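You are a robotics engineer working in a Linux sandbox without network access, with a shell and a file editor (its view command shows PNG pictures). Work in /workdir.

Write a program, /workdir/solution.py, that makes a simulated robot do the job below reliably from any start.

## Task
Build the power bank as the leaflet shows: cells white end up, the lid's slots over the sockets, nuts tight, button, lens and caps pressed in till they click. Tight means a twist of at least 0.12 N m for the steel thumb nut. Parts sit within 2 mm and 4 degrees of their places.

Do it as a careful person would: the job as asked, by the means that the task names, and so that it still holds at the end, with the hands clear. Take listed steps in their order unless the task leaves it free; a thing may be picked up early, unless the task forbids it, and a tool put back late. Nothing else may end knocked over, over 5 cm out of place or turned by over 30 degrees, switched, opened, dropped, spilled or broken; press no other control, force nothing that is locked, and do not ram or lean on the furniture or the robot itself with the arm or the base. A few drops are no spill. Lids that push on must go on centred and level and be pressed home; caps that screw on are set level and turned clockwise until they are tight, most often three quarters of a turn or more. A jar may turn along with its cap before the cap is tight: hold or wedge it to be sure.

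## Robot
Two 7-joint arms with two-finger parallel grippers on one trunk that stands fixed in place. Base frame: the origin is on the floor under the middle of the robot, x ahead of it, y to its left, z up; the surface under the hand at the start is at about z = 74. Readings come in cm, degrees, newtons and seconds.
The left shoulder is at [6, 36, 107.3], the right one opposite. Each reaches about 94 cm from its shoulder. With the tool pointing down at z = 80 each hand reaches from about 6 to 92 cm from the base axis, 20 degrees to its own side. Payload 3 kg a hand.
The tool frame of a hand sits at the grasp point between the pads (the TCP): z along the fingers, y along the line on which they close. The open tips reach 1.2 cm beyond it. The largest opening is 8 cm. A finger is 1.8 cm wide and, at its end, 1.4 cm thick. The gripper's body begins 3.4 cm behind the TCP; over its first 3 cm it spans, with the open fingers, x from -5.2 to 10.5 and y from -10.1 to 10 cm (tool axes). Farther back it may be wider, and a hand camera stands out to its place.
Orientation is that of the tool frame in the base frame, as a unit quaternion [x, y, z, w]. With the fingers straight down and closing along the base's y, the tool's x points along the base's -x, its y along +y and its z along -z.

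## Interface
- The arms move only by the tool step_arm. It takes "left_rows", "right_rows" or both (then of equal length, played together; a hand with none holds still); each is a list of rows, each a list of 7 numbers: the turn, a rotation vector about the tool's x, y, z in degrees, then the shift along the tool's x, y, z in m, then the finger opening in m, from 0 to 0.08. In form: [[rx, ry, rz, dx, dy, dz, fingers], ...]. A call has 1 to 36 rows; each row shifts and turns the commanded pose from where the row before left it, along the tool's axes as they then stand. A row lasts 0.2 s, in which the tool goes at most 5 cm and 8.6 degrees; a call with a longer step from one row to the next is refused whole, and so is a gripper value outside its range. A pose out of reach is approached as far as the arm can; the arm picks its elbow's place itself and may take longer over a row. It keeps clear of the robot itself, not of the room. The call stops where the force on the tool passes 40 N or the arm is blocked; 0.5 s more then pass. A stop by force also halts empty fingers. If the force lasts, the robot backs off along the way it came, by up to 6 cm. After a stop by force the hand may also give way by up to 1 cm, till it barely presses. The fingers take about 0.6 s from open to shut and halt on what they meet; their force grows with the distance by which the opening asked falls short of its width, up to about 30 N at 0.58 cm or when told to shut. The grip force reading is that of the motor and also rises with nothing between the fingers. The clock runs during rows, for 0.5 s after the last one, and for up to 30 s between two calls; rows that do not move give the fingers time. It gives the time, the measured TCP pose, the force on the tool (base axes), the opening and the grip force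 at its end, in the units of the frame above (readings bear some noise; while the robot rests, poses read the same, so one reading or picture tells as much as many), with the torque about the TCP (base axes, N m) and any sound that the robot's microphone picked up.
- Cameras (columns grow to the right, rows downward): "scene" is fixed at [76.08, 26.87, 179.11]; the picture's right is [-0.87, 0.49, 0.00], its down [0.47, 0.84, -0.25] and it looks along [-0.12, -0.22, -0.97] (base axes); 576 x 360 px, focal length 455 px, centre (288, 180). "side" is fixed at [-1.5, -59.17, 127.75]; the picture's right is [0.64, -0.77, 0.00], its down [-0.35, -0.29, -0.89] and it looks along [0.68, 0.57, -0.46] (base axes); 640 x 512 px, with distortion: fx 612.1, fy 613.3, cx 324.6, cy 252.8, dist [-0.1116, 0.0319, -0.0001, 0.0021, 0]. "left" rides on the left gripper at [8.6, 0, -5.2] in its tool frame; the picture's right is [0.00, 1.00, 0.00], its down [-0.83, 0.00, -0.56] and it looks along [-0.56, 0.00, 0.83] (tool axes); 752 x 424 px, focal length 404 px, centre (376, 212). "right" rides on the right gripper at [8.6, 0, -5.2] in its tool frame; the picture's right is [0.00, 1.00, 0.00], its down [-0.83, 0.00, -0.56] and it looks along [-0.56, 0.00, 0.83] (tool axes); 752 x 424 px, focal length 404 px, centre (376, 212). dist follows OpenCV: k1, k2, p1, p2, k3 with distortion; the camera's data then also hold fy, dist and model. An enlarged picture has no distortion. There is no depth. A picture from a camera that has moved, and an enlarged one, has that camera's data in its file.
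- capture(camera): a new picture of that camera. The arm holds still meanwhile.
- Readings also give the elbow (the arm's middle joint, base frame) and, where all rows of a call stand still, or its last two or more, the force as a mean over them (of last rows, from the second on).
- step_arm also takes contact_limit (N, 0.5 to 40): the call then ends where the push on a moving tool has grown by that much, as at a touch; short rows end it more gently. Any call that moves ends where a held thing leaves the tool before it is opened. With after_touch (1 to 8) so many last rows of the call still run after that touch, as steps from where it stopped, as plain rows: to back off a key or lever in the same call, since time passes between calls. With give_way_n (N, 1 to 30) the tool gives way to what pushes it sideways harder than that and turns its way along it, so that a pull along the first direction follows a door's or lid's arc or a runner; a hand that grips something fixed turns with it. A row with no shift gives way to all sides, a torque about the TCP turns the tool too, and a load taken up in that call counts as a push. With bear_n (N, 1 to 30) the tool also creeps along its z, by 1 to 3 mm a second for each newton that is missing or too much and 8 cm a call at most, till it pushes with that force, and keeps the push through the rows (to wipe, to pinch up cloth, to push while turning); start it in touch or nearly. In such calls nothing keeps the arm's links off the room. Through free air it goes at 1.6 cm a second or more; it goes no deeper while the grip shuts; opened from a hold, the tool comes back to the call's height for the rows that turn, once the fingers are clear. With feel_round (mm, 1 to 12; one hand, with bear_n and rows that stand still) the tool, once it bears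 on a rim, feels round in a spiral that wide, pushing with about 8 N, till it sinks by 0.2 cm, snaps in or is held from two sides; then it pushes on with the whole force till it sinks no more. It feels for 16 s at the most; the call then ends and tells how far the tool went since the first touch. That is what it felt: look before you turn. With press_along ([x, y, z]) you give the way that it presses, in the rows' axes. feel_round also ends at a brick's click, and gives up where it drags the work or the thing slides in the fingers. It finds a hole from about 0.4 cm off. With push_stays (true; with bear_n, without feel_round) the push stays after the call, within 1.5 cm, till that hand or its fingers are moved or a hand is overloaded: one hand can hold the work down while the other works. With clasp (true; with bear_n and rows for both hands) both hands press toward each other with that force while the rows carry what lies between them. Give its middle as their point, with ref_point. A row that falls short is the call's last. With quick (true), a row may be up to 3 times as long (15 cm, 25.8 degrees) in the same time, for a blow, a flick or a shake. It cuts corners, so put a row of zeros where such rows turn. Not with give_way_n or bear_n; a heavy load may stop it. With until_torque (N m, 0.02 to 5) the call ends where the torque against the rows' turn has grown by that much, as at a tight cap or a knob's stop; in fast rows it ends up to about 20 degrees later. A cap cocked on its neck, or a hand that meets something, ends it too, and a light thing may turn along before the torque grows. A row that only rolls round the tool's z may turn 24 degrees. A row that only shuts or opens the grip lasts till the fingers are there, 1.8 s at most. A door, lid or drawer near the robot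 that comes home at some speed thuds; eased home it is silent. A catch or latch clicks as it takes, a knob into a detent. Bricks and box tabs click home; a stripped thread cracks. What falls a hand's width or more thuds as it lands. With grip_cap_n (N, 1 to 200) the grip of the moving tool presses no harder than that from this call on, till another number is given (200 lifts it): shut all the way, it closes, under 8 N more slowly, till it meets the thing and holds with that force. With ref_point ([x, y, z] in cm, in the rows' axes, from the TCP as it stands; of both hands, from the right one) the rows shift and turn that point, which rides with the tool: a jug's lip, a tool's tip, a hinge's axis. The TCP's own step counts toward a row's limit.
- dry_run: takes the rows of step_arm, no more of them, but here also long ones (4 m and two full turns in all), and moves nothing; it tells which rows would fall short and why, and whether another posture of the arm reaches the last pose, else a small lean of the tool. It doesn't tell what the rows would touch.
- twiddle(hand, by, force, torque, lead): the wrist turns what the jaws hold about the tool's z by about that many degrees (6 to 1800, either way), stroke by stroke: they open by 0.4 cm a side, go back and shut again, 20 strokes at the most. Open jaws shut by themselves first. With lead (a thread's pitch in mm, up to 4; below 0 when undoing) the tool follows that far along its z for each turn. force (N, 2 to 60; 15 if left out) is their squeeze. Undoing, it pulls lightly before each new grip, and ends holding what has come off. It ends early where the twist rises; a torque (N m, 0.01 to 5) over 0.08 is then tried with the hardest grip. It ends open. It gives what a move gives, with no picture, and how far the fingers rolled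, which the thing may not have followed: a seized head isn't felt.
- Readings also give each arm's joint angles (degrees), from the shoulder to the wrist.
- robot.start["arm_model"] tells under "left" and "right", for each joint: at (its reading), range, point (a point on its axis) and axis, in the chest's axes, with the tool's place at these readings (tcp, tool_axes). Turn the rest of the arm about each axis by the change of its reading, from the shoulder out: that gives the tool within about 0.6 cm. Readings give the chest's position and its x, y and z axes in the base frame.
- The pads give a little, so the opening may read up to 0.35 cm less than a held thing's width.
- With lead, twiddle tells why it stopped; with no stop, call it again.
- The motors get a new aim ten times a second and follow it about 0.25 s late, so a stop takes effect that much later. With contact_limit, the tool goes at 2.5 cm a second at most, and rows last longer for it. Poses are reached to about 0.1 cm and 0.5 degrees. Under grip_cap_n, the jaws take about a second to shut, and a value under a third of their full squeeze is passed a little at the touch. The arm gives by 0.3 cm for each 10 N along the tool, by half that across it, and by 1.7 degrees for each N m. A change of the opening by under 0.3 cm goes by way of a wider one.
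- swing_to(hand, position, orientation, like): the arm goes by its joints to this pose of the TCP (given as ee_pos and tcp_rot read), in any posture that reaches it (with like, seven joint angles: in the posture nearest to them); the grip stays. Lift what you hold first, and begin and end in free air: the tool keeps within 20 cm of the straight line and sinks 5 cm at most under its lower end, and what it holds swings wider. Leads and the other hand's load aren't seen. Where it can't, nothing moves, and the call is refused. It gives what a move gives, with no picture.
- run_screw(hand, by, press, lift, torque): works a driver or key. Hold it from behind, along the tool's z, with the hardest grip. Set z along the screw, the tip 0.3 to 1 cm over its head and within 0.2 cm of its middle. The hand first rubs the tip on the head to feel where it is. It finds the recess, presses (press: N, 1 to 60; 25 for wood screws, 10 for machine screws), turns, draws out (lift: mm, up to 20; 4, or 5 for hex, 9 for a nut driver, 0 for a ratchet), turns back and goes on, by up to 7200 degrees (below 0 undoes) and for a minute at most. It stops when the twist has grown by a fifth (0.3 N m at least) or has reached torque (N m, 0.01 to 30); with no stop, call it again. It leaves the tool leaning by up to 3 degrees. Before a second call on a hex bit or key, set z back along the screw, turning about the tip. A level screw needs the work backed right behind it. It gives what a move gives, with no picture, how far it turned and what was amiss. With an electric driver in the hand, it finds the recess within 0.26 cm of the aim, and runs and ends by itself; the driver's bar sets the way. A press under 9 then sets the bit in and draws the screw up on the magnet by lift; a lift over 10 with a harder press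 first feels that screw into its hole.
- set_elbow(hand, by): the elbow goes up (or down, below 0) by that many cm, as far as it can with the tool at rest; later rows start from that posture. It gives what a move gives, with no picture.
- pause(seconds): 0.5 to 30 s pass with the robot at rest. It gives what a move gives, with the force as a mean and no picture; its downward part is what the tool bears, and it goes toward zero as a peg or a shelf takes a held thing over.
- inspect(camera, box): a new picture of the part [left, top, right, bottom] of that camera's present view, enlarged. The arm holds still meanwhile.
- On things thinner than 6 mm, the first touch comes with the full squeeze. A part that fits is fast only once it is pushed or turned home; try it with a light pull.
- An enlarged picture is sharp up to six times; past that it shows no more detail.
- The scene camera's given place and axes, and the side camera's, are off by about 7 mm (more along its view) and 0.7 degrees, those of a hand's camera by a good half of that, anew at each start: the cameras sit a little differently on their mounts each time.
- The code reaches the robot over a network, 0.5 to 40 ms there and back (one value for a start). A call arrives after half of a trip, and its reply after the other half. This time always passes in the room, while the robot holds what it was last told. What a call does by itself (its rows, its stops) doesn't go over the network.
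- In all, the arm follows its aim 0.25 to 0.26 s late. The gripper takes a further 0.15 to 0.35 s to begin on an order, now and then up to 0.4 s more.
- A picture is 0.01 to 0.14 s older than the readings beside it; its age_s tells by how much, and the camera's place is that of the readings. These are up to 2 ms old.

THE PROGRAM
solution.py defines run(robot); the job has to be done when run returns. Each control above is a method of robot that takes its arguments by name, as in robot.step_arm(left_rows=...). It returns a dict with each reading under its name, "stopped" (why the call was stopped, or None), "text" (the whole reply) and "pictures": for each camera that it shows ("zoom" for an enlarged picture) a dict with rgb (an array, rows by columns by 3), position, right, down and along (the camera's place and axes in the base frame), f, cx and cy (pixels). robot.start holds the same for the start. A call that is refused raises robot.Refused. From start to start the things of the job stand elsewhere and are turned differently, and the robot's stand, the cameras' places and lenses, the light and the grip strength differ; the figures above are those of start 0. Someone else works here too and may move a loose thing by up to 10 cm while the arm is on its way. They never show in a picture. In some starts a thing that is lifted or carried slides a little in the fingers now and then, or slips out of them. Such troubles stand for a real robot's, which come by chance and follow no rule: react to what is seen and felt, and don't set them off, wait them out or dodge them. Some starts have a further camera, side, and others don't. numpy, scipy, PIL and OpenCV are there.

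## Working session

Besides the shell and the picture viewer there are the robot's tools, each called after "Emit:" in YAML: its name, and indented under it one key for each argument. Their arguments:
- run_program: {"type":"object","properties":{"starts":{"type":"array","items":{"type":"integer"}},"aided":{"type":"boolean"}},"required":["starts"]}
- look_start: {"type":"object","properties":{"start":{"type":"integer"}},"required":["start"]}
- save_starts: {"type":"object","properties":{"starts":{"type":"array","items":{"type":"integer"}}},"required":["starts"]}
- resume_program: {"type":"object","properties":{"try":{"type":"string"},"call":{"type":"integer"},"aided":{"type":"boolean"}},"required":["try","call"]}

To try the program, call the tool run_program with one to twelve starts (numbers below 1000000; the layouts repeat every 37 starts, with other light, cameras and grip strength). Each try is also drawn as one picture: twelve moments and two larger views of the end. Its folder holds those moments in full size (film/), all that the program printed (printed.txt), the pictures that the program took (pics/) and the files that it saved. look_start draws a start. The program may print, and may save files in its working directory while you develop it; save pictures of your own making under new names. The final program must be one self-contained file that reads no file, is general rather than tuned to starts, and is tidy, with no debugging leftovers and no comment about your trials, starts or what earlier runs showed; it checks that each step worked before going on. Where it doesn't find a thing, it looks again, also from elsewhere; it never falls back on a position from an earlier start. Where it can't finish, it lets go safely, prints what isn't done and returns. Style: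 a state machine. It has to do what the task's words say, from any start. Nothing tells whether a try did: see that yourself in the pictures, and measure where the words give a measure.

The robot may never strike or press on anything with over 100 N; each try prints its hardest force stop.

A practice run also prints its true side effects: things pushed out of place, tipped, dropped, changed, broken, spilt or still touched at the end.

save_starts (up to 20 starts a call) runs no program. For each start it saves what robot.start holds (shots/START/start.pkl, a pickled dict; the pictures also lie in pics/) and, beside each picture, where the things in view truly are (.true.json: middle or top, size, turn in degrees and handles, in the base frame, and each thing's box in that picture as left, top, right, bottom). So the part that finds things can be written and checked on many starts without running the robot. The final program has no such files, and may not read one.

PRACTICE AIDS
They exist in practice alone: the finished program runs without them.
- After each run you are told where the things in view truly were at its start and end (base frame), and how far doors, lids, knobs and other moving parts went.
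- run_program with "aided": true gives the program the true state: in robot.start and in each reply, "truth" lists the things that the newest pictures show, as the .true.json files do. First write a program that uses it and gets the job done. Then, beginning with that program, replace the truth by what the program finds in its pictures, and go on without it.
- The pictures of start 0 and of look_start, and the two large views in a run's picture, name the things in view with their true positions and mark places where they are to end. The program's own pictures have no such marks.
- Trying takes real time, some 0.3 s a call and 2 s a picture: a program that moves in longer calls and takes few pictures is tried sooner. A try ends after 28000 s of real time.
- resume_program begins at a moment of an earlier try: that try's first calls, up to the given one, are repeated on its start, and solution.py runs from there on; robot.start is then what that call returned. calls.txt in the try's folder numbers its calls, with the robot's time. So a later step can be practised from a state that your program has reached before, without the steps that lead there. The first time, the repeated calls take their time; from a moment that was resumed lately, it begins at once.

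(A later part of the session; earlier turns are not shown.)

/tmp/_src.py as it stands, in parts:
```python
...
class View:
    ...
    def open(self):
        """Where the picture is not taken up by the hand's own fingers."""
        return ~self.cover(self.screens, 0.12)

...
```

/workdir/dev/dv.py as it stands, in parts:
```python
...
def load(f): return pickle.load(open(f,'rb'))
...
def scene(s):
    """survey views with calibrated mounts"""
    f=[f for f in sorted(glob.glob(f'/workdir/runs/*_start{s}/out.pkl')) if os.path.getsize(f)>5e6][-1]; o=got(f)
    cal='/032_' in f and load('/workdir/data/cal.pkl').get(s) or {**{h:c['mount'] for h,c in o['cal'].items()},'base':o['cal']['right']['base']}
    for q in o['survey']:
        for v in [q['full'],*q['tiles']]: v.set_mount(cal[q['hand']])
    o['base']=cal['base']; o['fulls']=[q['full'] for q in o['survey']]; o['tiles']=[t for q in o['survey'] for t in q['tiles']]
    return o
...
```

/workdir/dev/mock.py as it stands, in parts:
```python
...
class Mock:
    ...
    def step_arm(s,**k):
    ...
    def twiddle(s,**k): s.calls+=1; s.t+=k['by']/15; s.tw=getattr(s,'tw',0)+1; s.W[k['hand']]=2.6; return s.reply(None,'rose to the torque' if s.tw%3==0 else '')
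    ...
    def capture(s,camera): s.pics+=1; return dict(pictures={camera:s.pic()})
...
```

View /workdir/runs/044_start297/film.png

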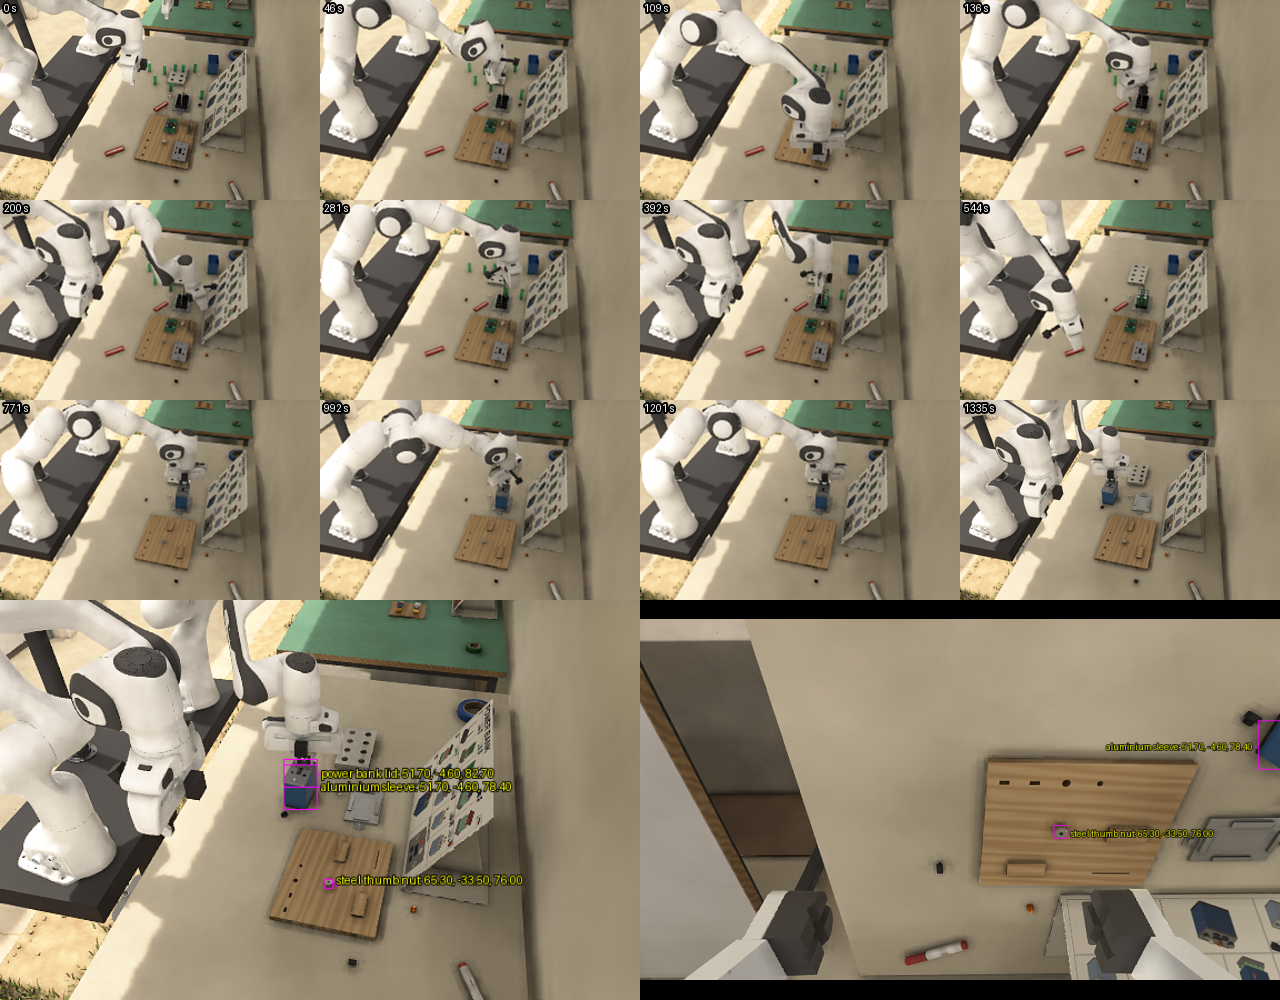

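```bash
cd /workdir; W=400 dev/lg 044_start297 540 604 | grep -E "twid|look|==" | sed -E "s/\{'by.*\}//"; echo; grep -h " twid " runs/044_start{298,299,301,302,303,304}/log.txt | sed -E "s/.*w[0-9.]+ q[-0-9,]+ //; s/'force.*\}//" | cut -c1-220
```

```text
 look#542 hand lid score 0.90 moved [0.01 -0. -0.03 0.1 -0.25 0.23]
== #542 696s cpu47 enter lid(13)
== #552 709s cpu47 check lid(13)
 look#553 place lid score 0.96 moved [0.02 0.03 -0.03 0.06 -0.02 0.1 ]
== #553 709s cpu47 choose nut(14)
== #553 709s cpu48 plan nut(14)
== #553 709s cpu48 pick nut(14)
 look#556 hover nut score 0.99 moved [-0.01 -0.03 -0. 0.02 -0.01 0.14]
== #565 725s cpu48 plan nut(14)
== #565 725s cpu48 carry nut(14)
 look#568 hand nut score 0.83 moved [0.01 -0.01 -0.01 -0.19 0.12 0. ]
== #568 728s cpu48 enter nut(14)
== #570 731s cpu48 tighten nut(14)
 #571 771s twid R0 68.99,-1.21,11.33 err[-0.05 -0.07 -0.16] F[-0. -0.2 -0. ] w2.85 q41,46,-16,83,14,53,107  fingers rolled: 700.0 | strokes: 5
 look#572 place nut score 0.94 moved [-0.02 0.01 -0.11 -0.17 0.03 -0. ]
 #574 832s twid R0 68.97,-1.25,11.23 err[-0.03 -0.05 -0.24] F[0. 0. -0.1] w2.85 q39,45,-13,85,13,50,108  fingers rolled: 900.0 | strokes: 6
 look#575 place nut score 0.95 moved [-0.03 -0.01 -0.2 -0.06 0.19 0. ]
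 #580 909s twid R0 69.14,-1.26,11.04 err[0.14 -0.06 -0.23] F[0. -0.1 -0.2] w2.81 q32,45,-4,84,3,50,61  fingers rolled: 908.0 | strokes: 7
 look#581 place nut score 0.99 moved [0.02 0.01 -0.11 0.18 0.19 0. ]
 #585 992s twid R0 69.08,-1.24,11.07 err[0.08 -0.04 -0.09] F[-0. 0. -0.1] w2.81 q9,49,26,83,-25,54,-101  fingers rolled: 784.0 | strokes: 9
 look#586 place nut score 0.97 moved [0.05 0. -0.03 -0.09 0.02 -0. ]
 #588 1057s twid R0 69.05,-1.20,11.12 err[0.05 0. -0.01] F[0.1 0. -0. ] w2.73 q40,46,-14,83,14,52,109  fingers rolled: 830.0 | strokes: 8
 look#589 place nut score 0.99 moved [0.04 0.02 0.02 -0.13 0.13 0. ]
 #592 1135s twid R0 68.99,-1.18,11.00 err[-0.01 0.02 -0.14] F[-0.1 -0.3 -0. ] w2.79 q7,50,28,83,-26,54,-123  fingers rolled: 709.0 | strokes: 8
 look#593 place nut score 0.93 moved [0.06 -0. -0.01 -0.04 0.01 0. ]
 #595 1201s twid R0 69.05,-1.14,11.07 err[0.05 0.06 -0.06] F[0.1 0.2 0.2] w2.82 q39,46,-13,84,13,51,106  fingers rolled: 970.0 | strokes: 6
 look#596 place nut score 0.98 moved [0.04 0.04 -0.01 -0.16 0.03 -0. ]
 #600 1264s twid R0 69.00,-1.23,11.13 err[0. -0.03 0. ] F[0.1 0. -0.1] w2.79 q22,46,9,84,-8,52,-5  fingers rolled: 599.0 | strokes: 6
 look#601 place nut score 0.97 moved [0.04 -0.02 0.03 -0.24 0.1 -0. ]
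== #603 1267s cpu48 check nut(14)
 look#604 place nut score 0.95 moved [0.05 -0.01 -0.05 -0.07 0.12 0. ]
== #604 1267s cpu49 choose nut(14)
== #604 1267s cpu49 examine nut(14)

{'by': 700,  fingers rolled: 700.0 | strokes: 5
{'by': 1500,  fingers rolled: 910.0 | strokes: 6
{'by': 1500,  fingers rolled: 622.0 | strokes: 6 | stopped: the twist at the wrist rose to the torque asked for
{'by': 700,  fingers rolled: 700.0 | strokes: 5
{'by': 1500,  fingers rolled: 910.0 | strokes: 6
{'by': 1500,  fingers rolled: 570.0 | strokes: 6 | stopped: the twist at the wrist rose to the torque asked for
{'by': 700,  fingers rolled: 700.0 | strokes: 5
{'by': 1500,  fingers rolled: 900.0 | strokes: 6
{'by': 1500,  fingers rolled: 569.0 | strokes: 6 | stopped: the twist at the wrist rose to the torque asked for
{'by': 700,  fingers rolled: 700.0 | strokes: 5
{'by': 1500,  fingers rolled: 910.0 | strokes: 6
{'by': 1500,  fingers rolled: 569.0 | strokes: 6 | stopped: the twist at the wrist rose to the torque asked for
{'by': 700,  fingers rolled: 700.0 | strokes: 6
{'by': 1500,  fingers rolled: 1070.0 | strokes: 7
{'by': 1500,  fingers rolled: 405.0 | strokes: 5 | stopped: the twist at the wrist rose to the torque asked for
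{'by': 700,  fingers rolled: 700.0 | strokes: 6
{'by': 1500,  fingers rolled: 1070.0 | strokes: 7
{'by': 1500,  fingers rolled: 415.0 | strokes: 5 | stopped: the twist at the wrist rose to the torque asked for
{'by': 700,  fingers rolled: 700.0 | strokes: 5
{'by': 1500,  fingers rolled: 900.0 | strokes: 6
{'by': 1500,  fingers rolled: 570.0 | strokes: 6 | stopped: the twist at the wrist rose to the torque asked for
{'by': 700,  fingers rolled: 700.0 | strokes: 5
{'by': 1500,  fingers rolled: 910.0 | strokes: 6
{'by': 1500,  fingers rolled: 613.0 | strokes: 6 | stopped: the twist at the wrist rose to the torque asked for
{'by': 700,  fingers rolled: 700.0 | strokes: 5
{'by': 1500,  fingers rolled: 900.0 | strokes: 6
{'by': 1500,  fingers rolled: 569.0 | strokes: 6 | stopped: the twist at the wrist rose to the torque asked for
{'by': 700,  fingers rolled: 700.0 | strokes: 5
{'by': 1500,  fingers rolled: 900.0 | strokes: 6
{'by': 1500,  fingers rolled: 610.0 | strokes: 6 | stopped: the twist at the wrist rose to the torque asked for
{'by': 700,  fingers rolled: 700.0 | strokes: 5
{'by': 1500,  fingers rolled: 900.0 | strokes: 6
{'by': 1500,  fingers rolled: 569.0 | strokes: 6 | stopped: the twist at the wrist rose to the torque asked for
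{'by': 700,  fingers rolled: 700.0 | strokes: 5
{'by': 1500,  fingers rolled: 910.0 | strokes: 6
{'by': 1500,  fingers rolled: 569.0 | strokes: 6 | stopped: the twist at the wrist rose to the torque asked for
```

```bash
cd /workdir; grep -n twiddle runs/044_start297/calls.txt | head -4; cat > solution.py <<'E'
import numpy as np
def run(robot):
    def show(tag,r,full=False):
        print(tag,'t',r['time_s'],'z',r['right_ee_pos'][2],'w',r['right_width'],'gf',r['right_gripper_force'],'F',r['right_ft_force'],'T',r['right_ft_torque'],'q7',r['right_joint angles'][6],r['stopped'],{k:v for k,v in r.items() if 'mean' in k})
        if full: print(r['text'])
    r=robot.twiddle(hand='right',by=1500,force=30,torque=0.15,lead=0.8); show('tw',r,True)
    r=robot.twiddle(hand='right',by=400,force=60,torque=0.15,lead=0.8); show('tw',r); print(r['text'].split('\n')[-3:])
    Z=[0,0,0,0,0,0,0]
    r=robot.step_arm(right_rows=[[0,0,0,0,0,0,.028]]*4); show('open',r,True)
    r=robot.step_arm(right_rows=[Z]*6,grip_cap_n=200); show('shut',r)
    for k in range(10):
        r=robot.step_arm(right_rows=[[0,0,2,0,0,0,0]]+[Z]*3); show('roll',r)
E
```

```text
571:571 770.7 s twiddle
574:574 832.1 s twiddle
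580:580 909.1 s twiddle
585:585 992.0 s twiddle
```

Emit:
resume_program:
  try: "044_start297"
  call: 579
  aided: true

```text
start 297: the program ran to its end; ended at 921 s after 14 calls; force stops 0; side effects: pb nut1 is still touched; picture: runs/045_start297/film.png
truly, at the start (base frame, cm): lithium cell middle [45.3, 18.7, 77.2], turned -35.0 degrees; lithium cell middle [60.6, 20.2, 77.6], turned -43.0 degrees; lithium cell middle [54.8, 18.1, 77.2], turned -36.0 degrees; lithium cell middle [51.4, 7.6, 77.2], turned -117.0 degrees; lithium cell middle [72.0, 23.8, 77.2], turned -160.0 degrees; lithium cell middle [65.4, 20.2, 77.6], turned 145.0 degrees; lithium cell middle [61.2, 3.7, 77.2], turned 47.0 degrees; lithium cell middle [78.4, 0.8, 77.2], turned 165.0 degrees; upright charging board middle [75.1, -23.6, 77.4], turned -91.0 degrees; contact bar middle [58.7, -10.0, 74.4], turned -125.0 degrees; contact bar middle [44.7, -42.0, 74.4], turned 37.0 degrees; socket board middle [66.4, -23.4, 76.7], turned -91.0 degrees; aluminium sleeve middle [82.0, 28.1, 77.9], turned 96.0 degrees; power bank lid middle [73.1, -37.6, 76.5], turned -91.0 degrees; steel thumb nut middle [65.3, -33.5, 76.0], turned -53.0 degrees; steel thumb nut middle [71.8, -20.9, 76.0], turned -58.0 degrees
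truly, at the end (base frame, cm): lithium cell middle [70.7, -6.1, 78.4], turned -51.0 degrees; lithium cell middle [67.4, -3.9, 78.4], turned -58.0 degrees; lithium cell middle [70.7, -4.0, 78.4], turned -37.0 degrees; lithium cell middle [70.6, -8.2, 78.4], turned -178.0 degrees; lithium cell middle [67.4, -1.8, 78.4], turned -101.0 degrees; lithium cell middle [67.3, -8.1, 78.4], turned -171.0 degrees; lithium cell middle [70.7, -1.9, 78.4], turned 77.0 degrees; lithium cell middle [67.4, -6.0, 78.4], turned 124.0 degrees; upright charging board middle [69.1, -5.0, 78.1], turned -91.0 degrees; contact bar middle [67.4, -5.0, 81.5], turned -91.0 degrees; contact bar middle [70.7, -5.1, 81.5], turned 89.0 degrees; socket board middle [69.1, -5.0, 82.4], turned -91.0 degrees; aluminium sleeve middle [69.0, -5.0, 79.0], turned 89.0 degrees; power bank lid middle [69.0, -5.0, 83.3], turned -91.0 degrees; steel thumb nut middle [65.3, -33.5, 76.0], turned -54.0 degrees; steel thumb nut middle [69.1, -1.2, 84.2], turned -76.0 degrees
t angles: [-17.5, -30.2, -0.9, 147.1, -0.3, 63.2, -18.3]
left_elbow: [-2.47, 33.43, 138.91]
right_ee_pos: [69.04, -1.31, 85.06]
right_tcp_rot: [-0.698, 0.716, 0.004, 0.004]
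right_ft_force: [-0.3, -0.2, 0.4]
right_mean force: [-0.18, 0.22, 0.07]
right_ft_torque: [-0.01, 0.03, 0.01]
right_width: 2.77
right_gripper_force: 0.1
right_joint angles: [14.0, 46.9, 18.7, 84.1, -16.7, 51.5, -51.0]
right_elbow: [32.91, -26.57, 123.15]
right joints allow a turn about the tool's z of: [200.0, -170.0]
chest position: [-0.01, 0.0, 107.3]
chest axes: [[1.0, 0.0, 0.0], [0.0, 1.0, 0.0], [0.0, 0.0, 1.0]]
shut t 907.1 z 85.06 w 1.7 gf 19.6 F [-0.1, 0.4, 0.6] T [0.0, 0.0, 0.0] q7 -51.0 None {'left_mean force': [0.05, -0.04, 0.09], 'right_mean force': [-0.04, -0.12, -0.02]}
roll t 908.4 z 85.06 w 1.7 gf 20.0 F [1.0, -0.5, -0.3] T [0.01, 0.01, 0.07] q7 -49.2 None {'left_mean force': [0.15, -0.05, 0.07], 'right_mean force': [-0.12, -0.34, -0.03]}
roll t 909.7 z 85.06 w 1.72 gf 19.5 F [0.8, 1.0, -0.6] T [-0.05, 0.0, 0.06] q7 -47.3 None {'left_mean force': [0.15, -0.03, -0.04], 'right_mean force': [0.29, 0.05, 0.18]}
roll t 911.0 z 85.05 w 1.73 gf 20.2 F [-1.0, 0.4, 0.4] T [0.01, 0.05, 0.12] q7 -45.6 None {'left_mean force': [0.4, -0.26, 0.16], 'right_mean force': [0.14, -0.13, 0.49]}
roll t 912.3 z 85.05 w 1.71 gf 20.3 F [1.0, -0.8, -0.7] T [0.0, 0.01, 0.08] q7 -43.7 None {'left_mean force': [0.01, -0.06, 0.03], 'right_mean force': [0.02, 0.19, 0.38]}
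roll t 913.7 z 85.05 w 1.71 gf 20.1 F [-1.2, 0.1, -0.5] T [0.02, -0.04, 0.06] q7 -42.0 None {'left_mean force': [-0.06, -0.09, 0.4], 'right_mean force': [-0.9, -0.09, -0.16]}
roll t 915.7 z 85.07 w 1.71 gf 19.3 F [-0.8, -1.3, -1.4] T [0.04, 0.06, 0.04] q7 -40.3 None {'left_mean force': [-0.08, -0.22, -0.23], 'right_mean force': [-0.68, -0.12, -0.18]}
roll t 917.0 z 85.07 w 1.71 gf 19.8 F [-0.7, -1.1, -0.6] T [0.0, -0.03, 0.03] q7 -38.3 None {'left_mean force': [0.15, 0.3, -0.13], 'right_mean force': [-0.85, -1.47, -0.45]}
roll t 918.4 z 85.07 w 1.71 gf 20.7 F [-0.6, 0.3, -0.4] T [0.0, 0.0, 0.03] q7 -36.6 None {'left_mean force': [0.09, -0.22, -0.08], 'right_mean force': [-0.62, -0.11, -0.66]}
roll t 919.7 z 85.08 w 1.71 gf 19.9 F [-3.3, -0.3, -0.4] T [0.0, 0.07, 0.06] q7 -34.7 None {'left_mean force': [-0.11, -0.06, -0.19], 'right_mean force': [-2.48, -0.66, 0.37]}
roll t 921.0 z 85.09 w 1.71 gf 19.3 F [-0.6, 0.5, 0.3] T [-0.01, 0.01, 0.02] q7 -32.8 None {'left_mean force': [-0.25, 0.32, 0.21], 'right_mean force': [-1.07, 0.25, 0.0]}
```

```bash
cd /workdir; cut -c1-260 runs/045_start297/printed.txt | grep -vE "^(left_|chest|right_(ee|tcp|joint|elbow|width))" | head -40; grep -ho "gripper_force[^|]*" runs/044_start298/log.txt | head -3; head -c 600 runs/044_start297/calls.txt; ls runs/045_start297
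```

```text
tw t 891.0 z 85.05 w 2.77 gf 0.1 F [-0.2, -0.2, -0.7] T [0.01, -0.01, -0.01] q7 -53.5 the twist at the wrist rose to the torque asked for {'left_mean force': [0.01, -0.16, 0.21], 'right_mean force': [-0.19, 0.1, 0.19]}
time_s: 891.0
right_ft_force: [-0.2, -0.2, -0.7]
right_mean force: [-0.19, 0.1, 0.19]
right_ft_torque: [0.01, -0.01, -0.01]
right_gripper_force: 0.1
fingers rolled: 595.0
strokes: 6
stopped: the twist at the wrist rose to the torque asked for
tw t 903.7 z 85.06 w 2.77 gf 0.1 F [-0.8, -0.4, 0.3] T [-0.01, 0.0, 0.01] q7 -51.0 the twist at the wrist rose to the torque asked for {'left_mean force': [0.35, -0.09, 0.01], 'right_mean force': [-0.04, 0.03, -0.07]}
['fingers rolled: 2.0', 'strokes: 2', 'stopped: the twist at the wrist rose to the torque asked for']
open t 905.0 z 85.06 w 2.77 gf 0.1 F [-0.3, -0.2, 0.4] T [-0.01, 0.03, 0.01] q7 -51.0 None {'left_mean force': [0.04, 0.12, -0.01], 'right_mean force': [-0.18, 0.22, 0.07]}
time_s: 905.0
right_ft_force: [-0.3, -0.2, 0.4]
right_mean force: [-0.18, 0.22, 0.07]
right_ft_torque: [-0.01, 0.03, 0.01]
right_gripper_force: 0.1
right joints allow a turn about the tool's z of: [200.0, -170.0]
shut t 907.1 z 85.06 w 1.7 gf 19.6 F [-0.1, 0.4, 0.6] T [0.0, 0.0, 0.0] q7 -51.0 None {'left_mean force': [0.05, -0.04, 0.09], 'right_mean force': [-0.04, -0.12, -0.02]}
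roll t 908.4 z 85.06 w 1.7 gf 20.0 F [1.0, -0.5, -0.3] T [0.01, 0.01, 0.07] q7 -49.2 None {'left_mean force': [0.15, -0.05, 0.07], 'right_mean force': [-0.12, -0.34, -0.03]}
roll t 909.7 z 85.06 w 1.72 gf 19.5 F [0.8, 1.0, -0.6] T [-0.05, 0.0, 0.06] q7 -47.3 None {'left_mean force': [0.15, -0.03, -0.04], 'right_mean force': [0.29, 0.05, 0.18]}
roll t 911.0 z 85.05 w 1.73 gf 20.2 F [-1.0, 0.4, 0.4] T [0.01, 0.05, 0.12] q7 -45.6 None {'left_mean force': [0.4, -0.26, 0.16], 'right_mean force': [0.14, -0.13, 0.49]}
roll t 912.3 z 85.05 w 1.71 gf 20.3 F [1.0, -0.8, -0.7] T [0.0, 0.01, 0.08] q7 -43.7 None {'left_mean force': [0.01, -0.06, 0.03], 'right_mean force': [0.02, 0.19, 0.38]}
roll t 913.7 z 85.05 w 1.71 gf 20.1 F [-1.2, 0.1, -0.5] T [0.02, -0.04, 0.06] q7 -42.0 None {'left_mean force': [-0.06, -0.09, 0.4], 'right_mean force': [-0.9, -0.09, -0.16]}
roll t 915.7 z 85.07 w 1.71 gf 19.3 F [-0.8, -1.3, -1.4] T [0.04, 0.06, 0.04] q7 -40.3 None {'left_mean force': [-0.08, -0.22, -0.23], 'right_mean force': [-0.68, -0.12, -0.18]}
roll t 917.0 z 85.07 w 1.71 gf 19.8 F [-0.7, -1.1, -0.6] T [0.0, -0.03, 0.03] q7 -38.3 None {'left_mean force': [0.15, 0.3, -0.13], 'right_mean force': [-0.85, -1.47, -0.45]}
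roll t 918.4 z 85.07 w 1.71 gf 20.7 F [-0.6, 0.3, -0.4] T [0.0, 0.0, 0.03] q7 -36.6 None {'left_mean force': [0.09, -0.22, -0.08], 'right_mean force': [-0.62, -0.11, -0.66]}
roll t 919.7 z 85.08 w 1.71 gf 19.9 F [-3.3, -0.3, -0.4] T [0.0, 0.07, 0.06] q7 -34.7 None {'left_mean force': [-0.11, -0.06, -0.19], 'right_mean force': [-2.48, -0.66, 0.37]}
roll t 921.0 z 85.09 w 1.71 gf 19.3 F [-0.6, 0.5, 0.3] T [-0.01, 0.01, 0.02] q7 -32.8 None {'left_mean force': [-0.25, 0.32, 0.21], 'right_mean force': [-1.07, 0.25, 0.0]}
1 6.8 s step_arm
2 6.8 s capture
3 6.8 s inspect
4 6.8 s inspect
5 6.8 s inspect
6 6.8 s inspect
7 6.8 s capture
8 6.8 s inspect
9 6.8 s inspect
10 6.8 s inspect
11 6.8 s inspect
12 8.8 s step_arm
13 8.8 s capture
14 8.8 s inspect
15 8.8 s inspect
16 8.8 s inspect
17 8.8 s inspect
18 8.8 s capture
19 8.8 s inspect
20 8.8 s inspect
21 8.9 s inspect
22 8.9 s inspect
23 10.8 s step_arm
24 10.8 s capture
25 10.8 s inspect
26 10.8 s inspect
27 10.8 s inspect
28 10.9 s inspect
29 10.9 s capture
30 10.9 s inspect
31 10.9 s inspect
32 10.9 s inspect
33 10.9 s inspect
34 18.0 s swing_to
35 18.0 s dry_rcalls.txt
film
film.png
printed.txt
solution.py
```

```bash
cd /workdir; cat > solution.py <<'E'
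import numpy as np
def run(robot):
    def show(tag,r):
        p=robot.capture(camera='right'); n=[t for t in p['truth'] if 'nut' in str(t.get('name',t))]
        n=[t for t in n if t['middle'][2]>80]
        print(tag,'t',r['time_s'],r['text'].split('\n')[-3:],[{k:v for k,v in t.items() if k not in('name','size','box','boxes')} for t in n])
    r=robot.twiddle(hand='right',by=1500,force=30,torque=0.05,lead=0.8); show(.05,r)
    for T in(.08,.10,.12,.14,.16,.18,.2,.2,.25):
        r=robot.twiddle(hand='right',by=45,force=60,torque=T,lead=0.8); show(T,r)
E
```

```text
(no output)
```

Emit:
resume_program:
  try: "044_start297"
  call: 579
  aided: true

```text
start 297: the program crashed; ended at 897 s after 2 calls; force stops 0; side effects: none; picture: runs/046_start297/film.png
truly, at the start (base frame, cm): lithium cell middle [45.3, 18.7, 77.2], turned -35.0 degrees; lithium cell middle [60.6, 20.2, 77.6], turned -43.0 degrees; lithium cell middle [54.8, 18.1, 77.2], turned -36.0 degrees; lithium cell middle [51.4, 7.6, 77.2], turned -117.0 degrees; lithium cell middle [72.0, 23.8, 77.2], turned -160.0 degrees; lithium cell middle [65.4, 20.2, 77.6], turned 145.0 degrees; lithium cell middle [61.2, 3.7, 77.2], turned 47.0 degrees; lithium cell middle [78.4, 0.8, 77.2], turned 165.0 degrees; upright charging board middle [75.1, -23.6, 77.4], turned -91.0 degrees; contact bar middle [58.7, -10.0, 74.4], turned -125.0 degrees; contact bar middle [44.7, -42.0, 74.4], turned 37.0 degrees; socket board middle [66.4, -23.4, 76.7], turned -91.0 degrees; aluminium sleeve middle [82.0, 28.1, 77.9], turned 96.0 degrees; power bank lid middle [73.1, -37.6, 76.5], turned -91.0 degrees; steel thumb nut middle [65.3, -33.5, 76.0], turned -53.0 degrees; steel thumb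 nut middle [71.8, -20.9, 76.0], turned -58.0 degrees
truly, at the end (base frame, cm): aluminium sleeve middle [69.0, -5.0, 79.0], turned 90.0 degrees; power bank lid middle [69.0, -5.0, 83.2], turned -90.0 degrees; steel thumb nut middle [65.3, -33.5, 76.0], turned -54.0 degrees; steel thumb nut middle [69.0, -1.2, 84.3], turned -141.0 degrees; power button middle [84.7, -35.4, 74.7], turned 162.0 degrees; torch lens middle [61.5, -1.2, 74.8], turned 109.0 degrees; dust cap middle [73.9, -51.1, 74.7], turned -178.0 degrees; dust cap middle [49.9, -7.1, 74.7], turned -93.0 degrees; power bank base middle [69.0, -5.0, 79.4], turned -90.0 degrees; cell holder middle [63.0, 18.0, 75.0], turned -90.0 degrees; power bank leaflet middle [91.0, -9.5, 87.3], turned -90.0 degrees; kit parts holder middle [66.3, -30.9, 75.1], turned -91.0 degrees
Traceback (most recent call last):
  File "solution.py", line 7, in run
    r=robot.twiddle(hand='right',by=1500,force=30,torque=0.05,lead=0.8); show(.05,r)
                                                                         ~~~~^^^^^^^
  File "solution.py", line 5, in show
    n=[t for t in n if t['middle'][2]>80]
                       ~^^^^^^^^^^
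KeyError: 'middle'
```

```bash
cd /workdir; python3 - <<'E'
import pickle,glob
f=sorted(glob.glob('shots/*/start.pkl'))[0]
import json
j=json.load(open(glob.glob('shots/*/pics/*scene.true.json')[0])); 
t=j if isinstance(j,list) else j.get('things',j)
print([x for x in t if 'nut' in str(x)][:1])
E
sed -i "s/    n=\[t for t in n if t\['middle'\].*//; s/\[{k:v for k,v in t.items() if k not in('name','size','box','boxes')} for t in n\]/[str({k:v for k,v in t.items() if k not in('name','size','box','boxes')})[:130] for t in n]/" solution.py; cat solution.py
```

```text
[{'name': 'steel thumb nut', 'centre': [61.2, -27.4, 76.0], 'size': [1.8, 1.8, 1.3], 'yaw': 114.0, 'tilt': 0, 'foot_top_z': [75.4, 76.7], 'box': [362, 181, 370, 189]}]
import numpy as np
def run(robot):
    def show(tag,r):
        p=robot.capture(camera='right'); n=[t for t in p['truth'] if 'nut' in str(t.get('name',t))]
    
        print(tag,'t',r['time_s'],r['text'].split('\n')[-3:],[str({k:v for k,v in t.items() if k not in('name','size','box','boxes')})[:130] for t in n])
    r=robot.twiddle(hand='right',by=1500,force=30,torque=0.05,lead=0.8); show(.05,r)
    for T in(.08,.10,.12,.14,.16,.18,.2,.2,.25):
        r=robot.twiddle(hand='right',by=45,force=60,torque=T,lead=0.8); show(T,r)
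```

Emit:
resume_program:
  try: "044_start297"
  call: 579
  aided: true

```text
start 297: the program ran to its end; ended at 1012 s after 20 calls; force stops 0; side effects: none; picture: runs/047_start297/film.png
truly, at the start (base frame, cm): lithium cell middle [45.3, 18.7, 77.2], turned -35.0 degrees; lithium cell middle [60.6, 20.2, 77.6], turned -43.0 degrees; lithium cell middle [54.8, 18.1, 77.2], turned -36.0 degrees; lithium cell middle [51.4, 7.6, 77.2], turned -117.0 degrees; lithium cell middle [72.0, 23.8, 77.2], turned -160.0 degrees; lithium cell middle [65.4, 20.2, 77.6], turned 145.0 degrees; lithium cell middle [61.2, 3.7, 77.2], turned 47.0 degrees; lithium cell middle [78.4, 0.8, 77.2], turned 165.0 degrees; upright charging board middle [75.1, -23.6, 77.4], turned -91.0 degrees; contact bar middle [58.7, -10.0, 74.4], turned -125.0 degrees; contact bar middle [44.7, -42.0, 74.4], turned 37.0 degrees; socket board middle [66.4, -23.4, 76.7], turned -91.0 degrees; aluminium sleeve middle [82.0, 28.1, 77.9], turned 96.0 degrees; power bank lid middle [73.1, -37.6, 76.5], turned -91.0 degrees; steel thumb nut middle [65.3, -33.5, 76.0], turned -53.0 degrees; steel thumb nut middle [71.8, -20.9, 76.0], turned -58.0 degrees
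truly, at the end (base frame, cm): aluminium sleeve middle [69.0, -5.0, 79.0], turned 89.0 degrees; power bank lid middle [69.0, -5.0, 83.2], turned -91.0 degrees; steel thumb nut middle [65.3, -33.5, 76.0], turned -54.0 degrees; steel thumb nut middle [69.1, -1.2, 84.2], turned -75.0 degrees; power button middle [84.7, -35.4, 74.7], turned 162.0 degrees; torch lens middle [61.5, -1.2, 74.8], turned 109.0 degrees; dust cap middle [73.9, -51.1, 74.7], turned -178.0 degrees; dust cap middle [49.9, -7.1, 74.7], turned -93.0 degrees; power bank base middle [69.0, -5.0, 79.4], turned -91.0 degrees; cell holder middle [63.0, 18.0, 75.0], turned -90.0 degrees; power bank leaflet middle [91.0, -9.5, 87.3], turned -90.0 degrees; kit parts holder middle [66.3, -30.9, 75.1], turned -91.0 degrees
], 'yaw': -54.0, 'tilt': 0, 'foot_top_z': [75.4, 76.7]}", "{'centre': [69.0, -1.2, 84.3], 'yaw': 174.0, 'tilt': 0, 'foot_top_z': [83.6, 84.9]}"]
0.1 t 916.0 ['chest axes: [[1.0, 0.0, 0.0], [0.0, 1.0, 0.0], [0.0, 0.0, 1.0]]', 'fingers rolled: 45.0', 'strokes: 1'] ["{'centre': [65.3, -33.5, 76.0], 'yaw': -54.0, 'tilt': 0, 'foot_top_z': [75.4, 76.7]}", "{'centre': [69.0, -1.2, 84.3], 'yaw': 129.0, 'tilt': 0, 'foot_top_z': [83.6, 84.9]}"]
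0.12 t 929.5 ['chest axes: [[1.0, 0.0, 0.0], [0.0, 1.0, 0.0], [0.0, 0.0, 1.0]]', 'fingers rolled: 45.0', 'strokes: 1'] ["{'centre': [65.3, -33.5, 76.0], 'yaw': -54.0, 'tilt': 0, 'foot_top_z': [75.4, 76.7]}", "{'centre': [69.0, -1.2, 84.3], 'yaw': 84.0, 'tilt': 0, 'foot_top_z': [83.6, 84.9]}"]
0.14 t 942.8 ['chest axes: [[1.0, 0.0, 0.0], [0.0, 1.0, 0.0], [0.0, 0.0, 1.0]]', 'fingers rolled: 45.0', 'strokes: 1'] ["{'centre': [65.3, -33.5, 76.0], 'yaw': -54.0, 'tilt': 0, 'foot_top_z': [75.4, 76.7]}", "{'centre': [69.0, -1.2, 84.2], 'yaw': 39.0, 'tilt': 0, 'foot_top_z': [83.6, 84.9]}"]
0.16 t 956.1 ['chest axes: [[1.0, 0.0, 0.0], [0.0, 1.0, 0.0], [0.0, 0.0, 1.0]]', 'fingers rolled: 45.0', 'strokes: 1'] ["{'centre': [65.3, -33.5, 76.0], 'yaw': -54.0, 'tilt': 0, 'foot_top_z': [75.4, 76.7]}", "{'centre': [69.0, -1.2, 84.2], 'yaw': -6.0, 'tilt': 0, 'foot_top_z': [83.6, 84.9]}"]
0.18 t 969.3 ['chest axes: [[1.0, 0.0, 0.0], [0.0, 1.0, 0.0], [0.0, 0.0, 1.0]]', 'fingers rolled: 45.0', 'strokes: 1'] ["{'centre': [65.3, -33.5, 76.0], 'yaw': -54.0, 'tilt': 0, 'foot_top_z': [75.4, 76.7]}", "{'centre': [69.0, -1.2, 84.2], 'yaw': -51.0, 'tilt': 0, 'foot_top_z': [83.6, 84.9]}"]
0.2 t 983.8 ['chest axes: [[1.0, 0.0, 0.0], [0.0, 1.0, 0.0], [0.0, 0.0, 1.0]]', 'fingers rolled: 45.0', 'strokes: 1'] ["{'centre': [65.3, -33.5, 76.0], 'yaw': -54.0, 'tilt': 0, 'foot_top_z': [75.4, 76.7]}", "{'centre': [69.1, -1.2, 84.2], 'yaw': -73.0, 'tilt': 0, 'foot_top_z': [83.6, 84.9]}"]
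0.2 t 997.7 ['chest axes: [[1.0, 0.0, 0.0], [0.0, 1.0, 0.0], [0.0, 0.0, 1.0]]', 'fingers rolled: 45.0', 'strokes: 1'] ["{'centre': [65.3, -33.5, 76.0], 'yaw': -54.0, 'tilt': 0, 'foot_top_z': [75.4, 76.7]}", "{'centre': [69.0, -1.2, 84.2], 'yaw': -74.0, 'tilt': 0, 'foot_top_z': [83.6, 84.9]}"]
0.25 t 1012.1 ['chest axes: [[1.0, 0.0, 0.0], [0.0, 1.0, 0.0], [0.0, 0.0, 1.0]]', 'fingers rolled: 45.0', 'strokes: 1'] ["{'centre': [65.3, -33.5, 76.0], 'yaw': -54.0, 'tilt': 0, 'foot_top_z': [75.4, 76.7]}", "{'centre': [69.1, -1.2, 84.2], 'yaw': -75.0, 'tilt': 0, 'foot_top_z': [83.6, 84.9]}"]
```

```bash
cd /workdir; cat > solution.py <<'E'
import numpy as np
def run(robot):
    Z=[0,0,0,0,0,0,0]; O=[0,0,0,0,0,0,.028]
    def yaw():
        p=robot.capture(camera='right'); return [t['yaw'] for t in p['truth'] if 'nut' in t['name'] and t['centre'][2]>80][0]
    def tq(r,n=5): return round(float(np.mean([r['right_ft_torque'][2]]+[robot.capture(camera='right')['right_ft_torque'][2] for _ in range(0)])),3)
    def regrip(back=0):
        robot.step_arm(right_rows=[O]*4)
        if back: robot.step_arm(right_rows=[[0,0,-back/8,0,0,0,.028]]*8)
        return robot.step_arm(right_rows=[Z]*6,grip_cap_n=200)
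    robot.twiddle(hand='right',by=520,force=30,torque=0.2,lead=0.8); y=yaw(); print('y',y)
    d=(y+40)%360
    if 6<d<200: robot.twiddle(hand='right',by=d,force=30,torque=0.2,lead=0.8)
    r=regrip(60); print('start',yaw(),r['right_gripper_force'],r['right_joint angles'][6])
    for T in (.04,.06,.08,.10,.12,.14,.16,.18):
        q=r['right_joint angles'][6]
        r=robot.step_arm(right_rows=[[0,0,1.5,0,0,0,0]]*24,until_torque=T); print(T,'rolled',round(r['right_joint angles'][6]-q,1),'stop',bool(r['stopped']),'Tz',r['right_ft_torque'][2],'yaw',yaw())
        r=regrip(r['right_joint angles'][6]-q)
    for step,n in((4,12),(8,8),(16,5),(24,4),(24,4)):
        q=r['right_joint angles'][6]
        r=robot.step_arm(right_rows=[[0,0,step,0,0,0,0]]*n); print('fast',step,'rolled',round(r['right_joint angles'][6]-q,1),'Tz',r['right_ft_torque'][2],'yaw',yaw())
        r=regrip(min(step*n,68))
    robot.step_arm(right_rows=[O]*4)
E
```

```text
(no output)
```

Emit:
resume_program:
  try: "044_start297"
  call: 579
  aided: true

```text
start 297: the program ran to its end; ended at 1011 s after 73 calls; force stops 0; side effects: none; picture: runs/048_start297/film.png
truly, at the start (base frame, cm): lithium cell middle [45.3, 18.7, 77.2], turned -35.0 degrees; lithium cell middle [60.6, 20.2, 77.6], turned -43.0 degrees; lithium cell middle [54.8, 18.1, 77.2], turned -36.0 degrees; lithium cell middle [51.4, 7.6, 77.2], turned -117.0 degrees; lithium cell middle [72.0, 23.8, 77.2], turned -160.0 degrees; lithium cell middle [65.4, 20.2, 77.6], turned 145.0 degrees; lithium cell middle [61.2, 3.7, 77.2], turned 47.0 degrees; lithium cell middle [78.4, 0.8, 77.2], turned 165.0 degrees; upright charging board middle [75.1, -23.6, 77.4], turned -91.0 degrees; contact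 bar middle [58.7, -10.0, 74.4], turned -125.0 degrees; contact bar middle [44.7, -42.0, 74.4], turned 37.0 degrees; socket board middle [66.4, -23.4, 76.7], turned -91.0 degrees; aluminium sleeve middle [82.0, 28.1, 77.9], turned 96.0 degrees; power bank lid middle [73.1, -37.6, 76.5], turned -91.0 degrees; steel thumb nut middle [65.3, -33.5, 76.0], turned -53.0 degrees; steel thumb nut middle [71.8, -20.9, 76.0], turned -58.0 degrees
truly, at the end (base frame, cm): aluminium sleeve middle [69.0, -4.9, 79.0], turned 90.0 degrees; power bank lid middle [69.0, -4.9, 83.2], turned -90.0 degrees; steel thumb nut middle [65.3, -33.5, 76.0], turned -54.0 degrees; steel thumb nut middle [69.0, -1.2, 84.2], turned -75.0 degrees; power button middle [84.7, -35.4, 74.7], turned 162.0 degrees; torch lens middle [61.5, -1.2, 74.8], turned 109.0 degrees; dust cap middle [73.9, -51.1, 74.7], turned -178.0 degrees; dust cap middle [49.9, -7.1, 74.7], turned -93.0 degrees; power bank base middle [69.0, -5.0, 79.4], turned -90.0 degrees; cell holder middle [63.0, 18.0, 75.0], turned -90.0 degrees; power bank leaflet middle [91.0, -9.5, 87.3], turned -90.0 degrees; kit parts holder middle [66.3, -30.9, 75.1], turned -91.0 degrees
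y -4.0
start -40.0 20.4 28.4
0.04 rolled 0.5 stop True Tz 0.0 yaw -41.0
0.06 rolled 1.3 stop True Tz 0.0 yaw -42.0
0.08 rolled 6.1 stop True Tz -0.07 yaw -49.0
0.1 rolled 8.9 stop True Tz -0.06 yaw -53.0
0.12 rolled 13.3 stop True Tz -0.01 yaw -59.0
0.14 rolled 16.8 stop True Tz -0.01 yaw -63.0
0.16 rolled 23.5 stop True Tz 0.0 yaw -68.0
0.18 rolled 32.9 stop False Tz 0.07 yaw -72.0
fast 4 rolled 43.6 Tz 0.05 yaw -73.0
fast 8 rolled 58.1 Tz -0.01 yaw -74.0
fast 16 rolled 72.8 Tz -0.04 yaw -74.0
fast 24 rolled 70.5 Tz -0.08 yaw -74.0
fast 24 rolled 64.5 Tz -0.01 yaw -75.0
```

```bash
cd /workdir; cat > solution.py <<'E'
def run(robot):
    Z=[0,0,0,0,0,0,0]
    r=robot.step_arm(right_rows=[Z]*10,left_rows=[Z]*10,grip_cap_n=200)
    with open('/tmp/grips.txt','a') as f: print(r['left_gripper_force'],r['right_gripper_force'],r['right_width'],file=f)
    print(r['left_gripper_force'],r['right_gripper_force'],r['right_width'])
E
grep -h "grip_cap_n': 25" runs/04[034]_start*/log.txt | head -0; for r in runs/04[034]_start*; do echo -n "$(basename $r) "; grep -A12 "pick cell" $r/log.txt | grep "grip_cap" | head -4 | grep -o " w[0-9.]*" | tr -d '\n'; echo; done
```

```text
040_start250  w2.16 w1.73 w1.74 w1.75
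040_start253  w2.3 w1.74 w1.73 w1.75
040_start254  w1.74 w1.76 w1.75 w1.73
040_start255  w1.75 w1.75 w1.76 w1.74
040_start256  w1.76 w1.77 w1.76 w1.75
040_start257  w1.74 w1.76 w1.76 w1.75
040_start258  w1.53 w1.74 w1.78 w1.74
043_start260  w0.95 w1.76 w1.72
043_start261  w0.93 w1.76 w1.71 w1.72
043_start264 
043_start265  w1.77 w1.77
043_start266  w1.7 w1.75 w1.73
043_start276  w1.74 w1.73 w1.72 w1.7
043_start293  w1.73 w1.74 w1.73 w1.73
044_start297  w1.75 w1.76 w1.76 w1.75
044_start298  w0.9 w1.74 w1.74 w1.75
044_start299  w1.74 w1.76 w1.73 w1.75
044_start301  w1.74 w1.73 w1.74 w1.74
044_start302  w1.74 w1.75 w1.79 w1.77
044_start303  w1.7 w1.74 w1.76 w1.74
044_start304  w1.12 w1.75 w1.76 w1.77
```

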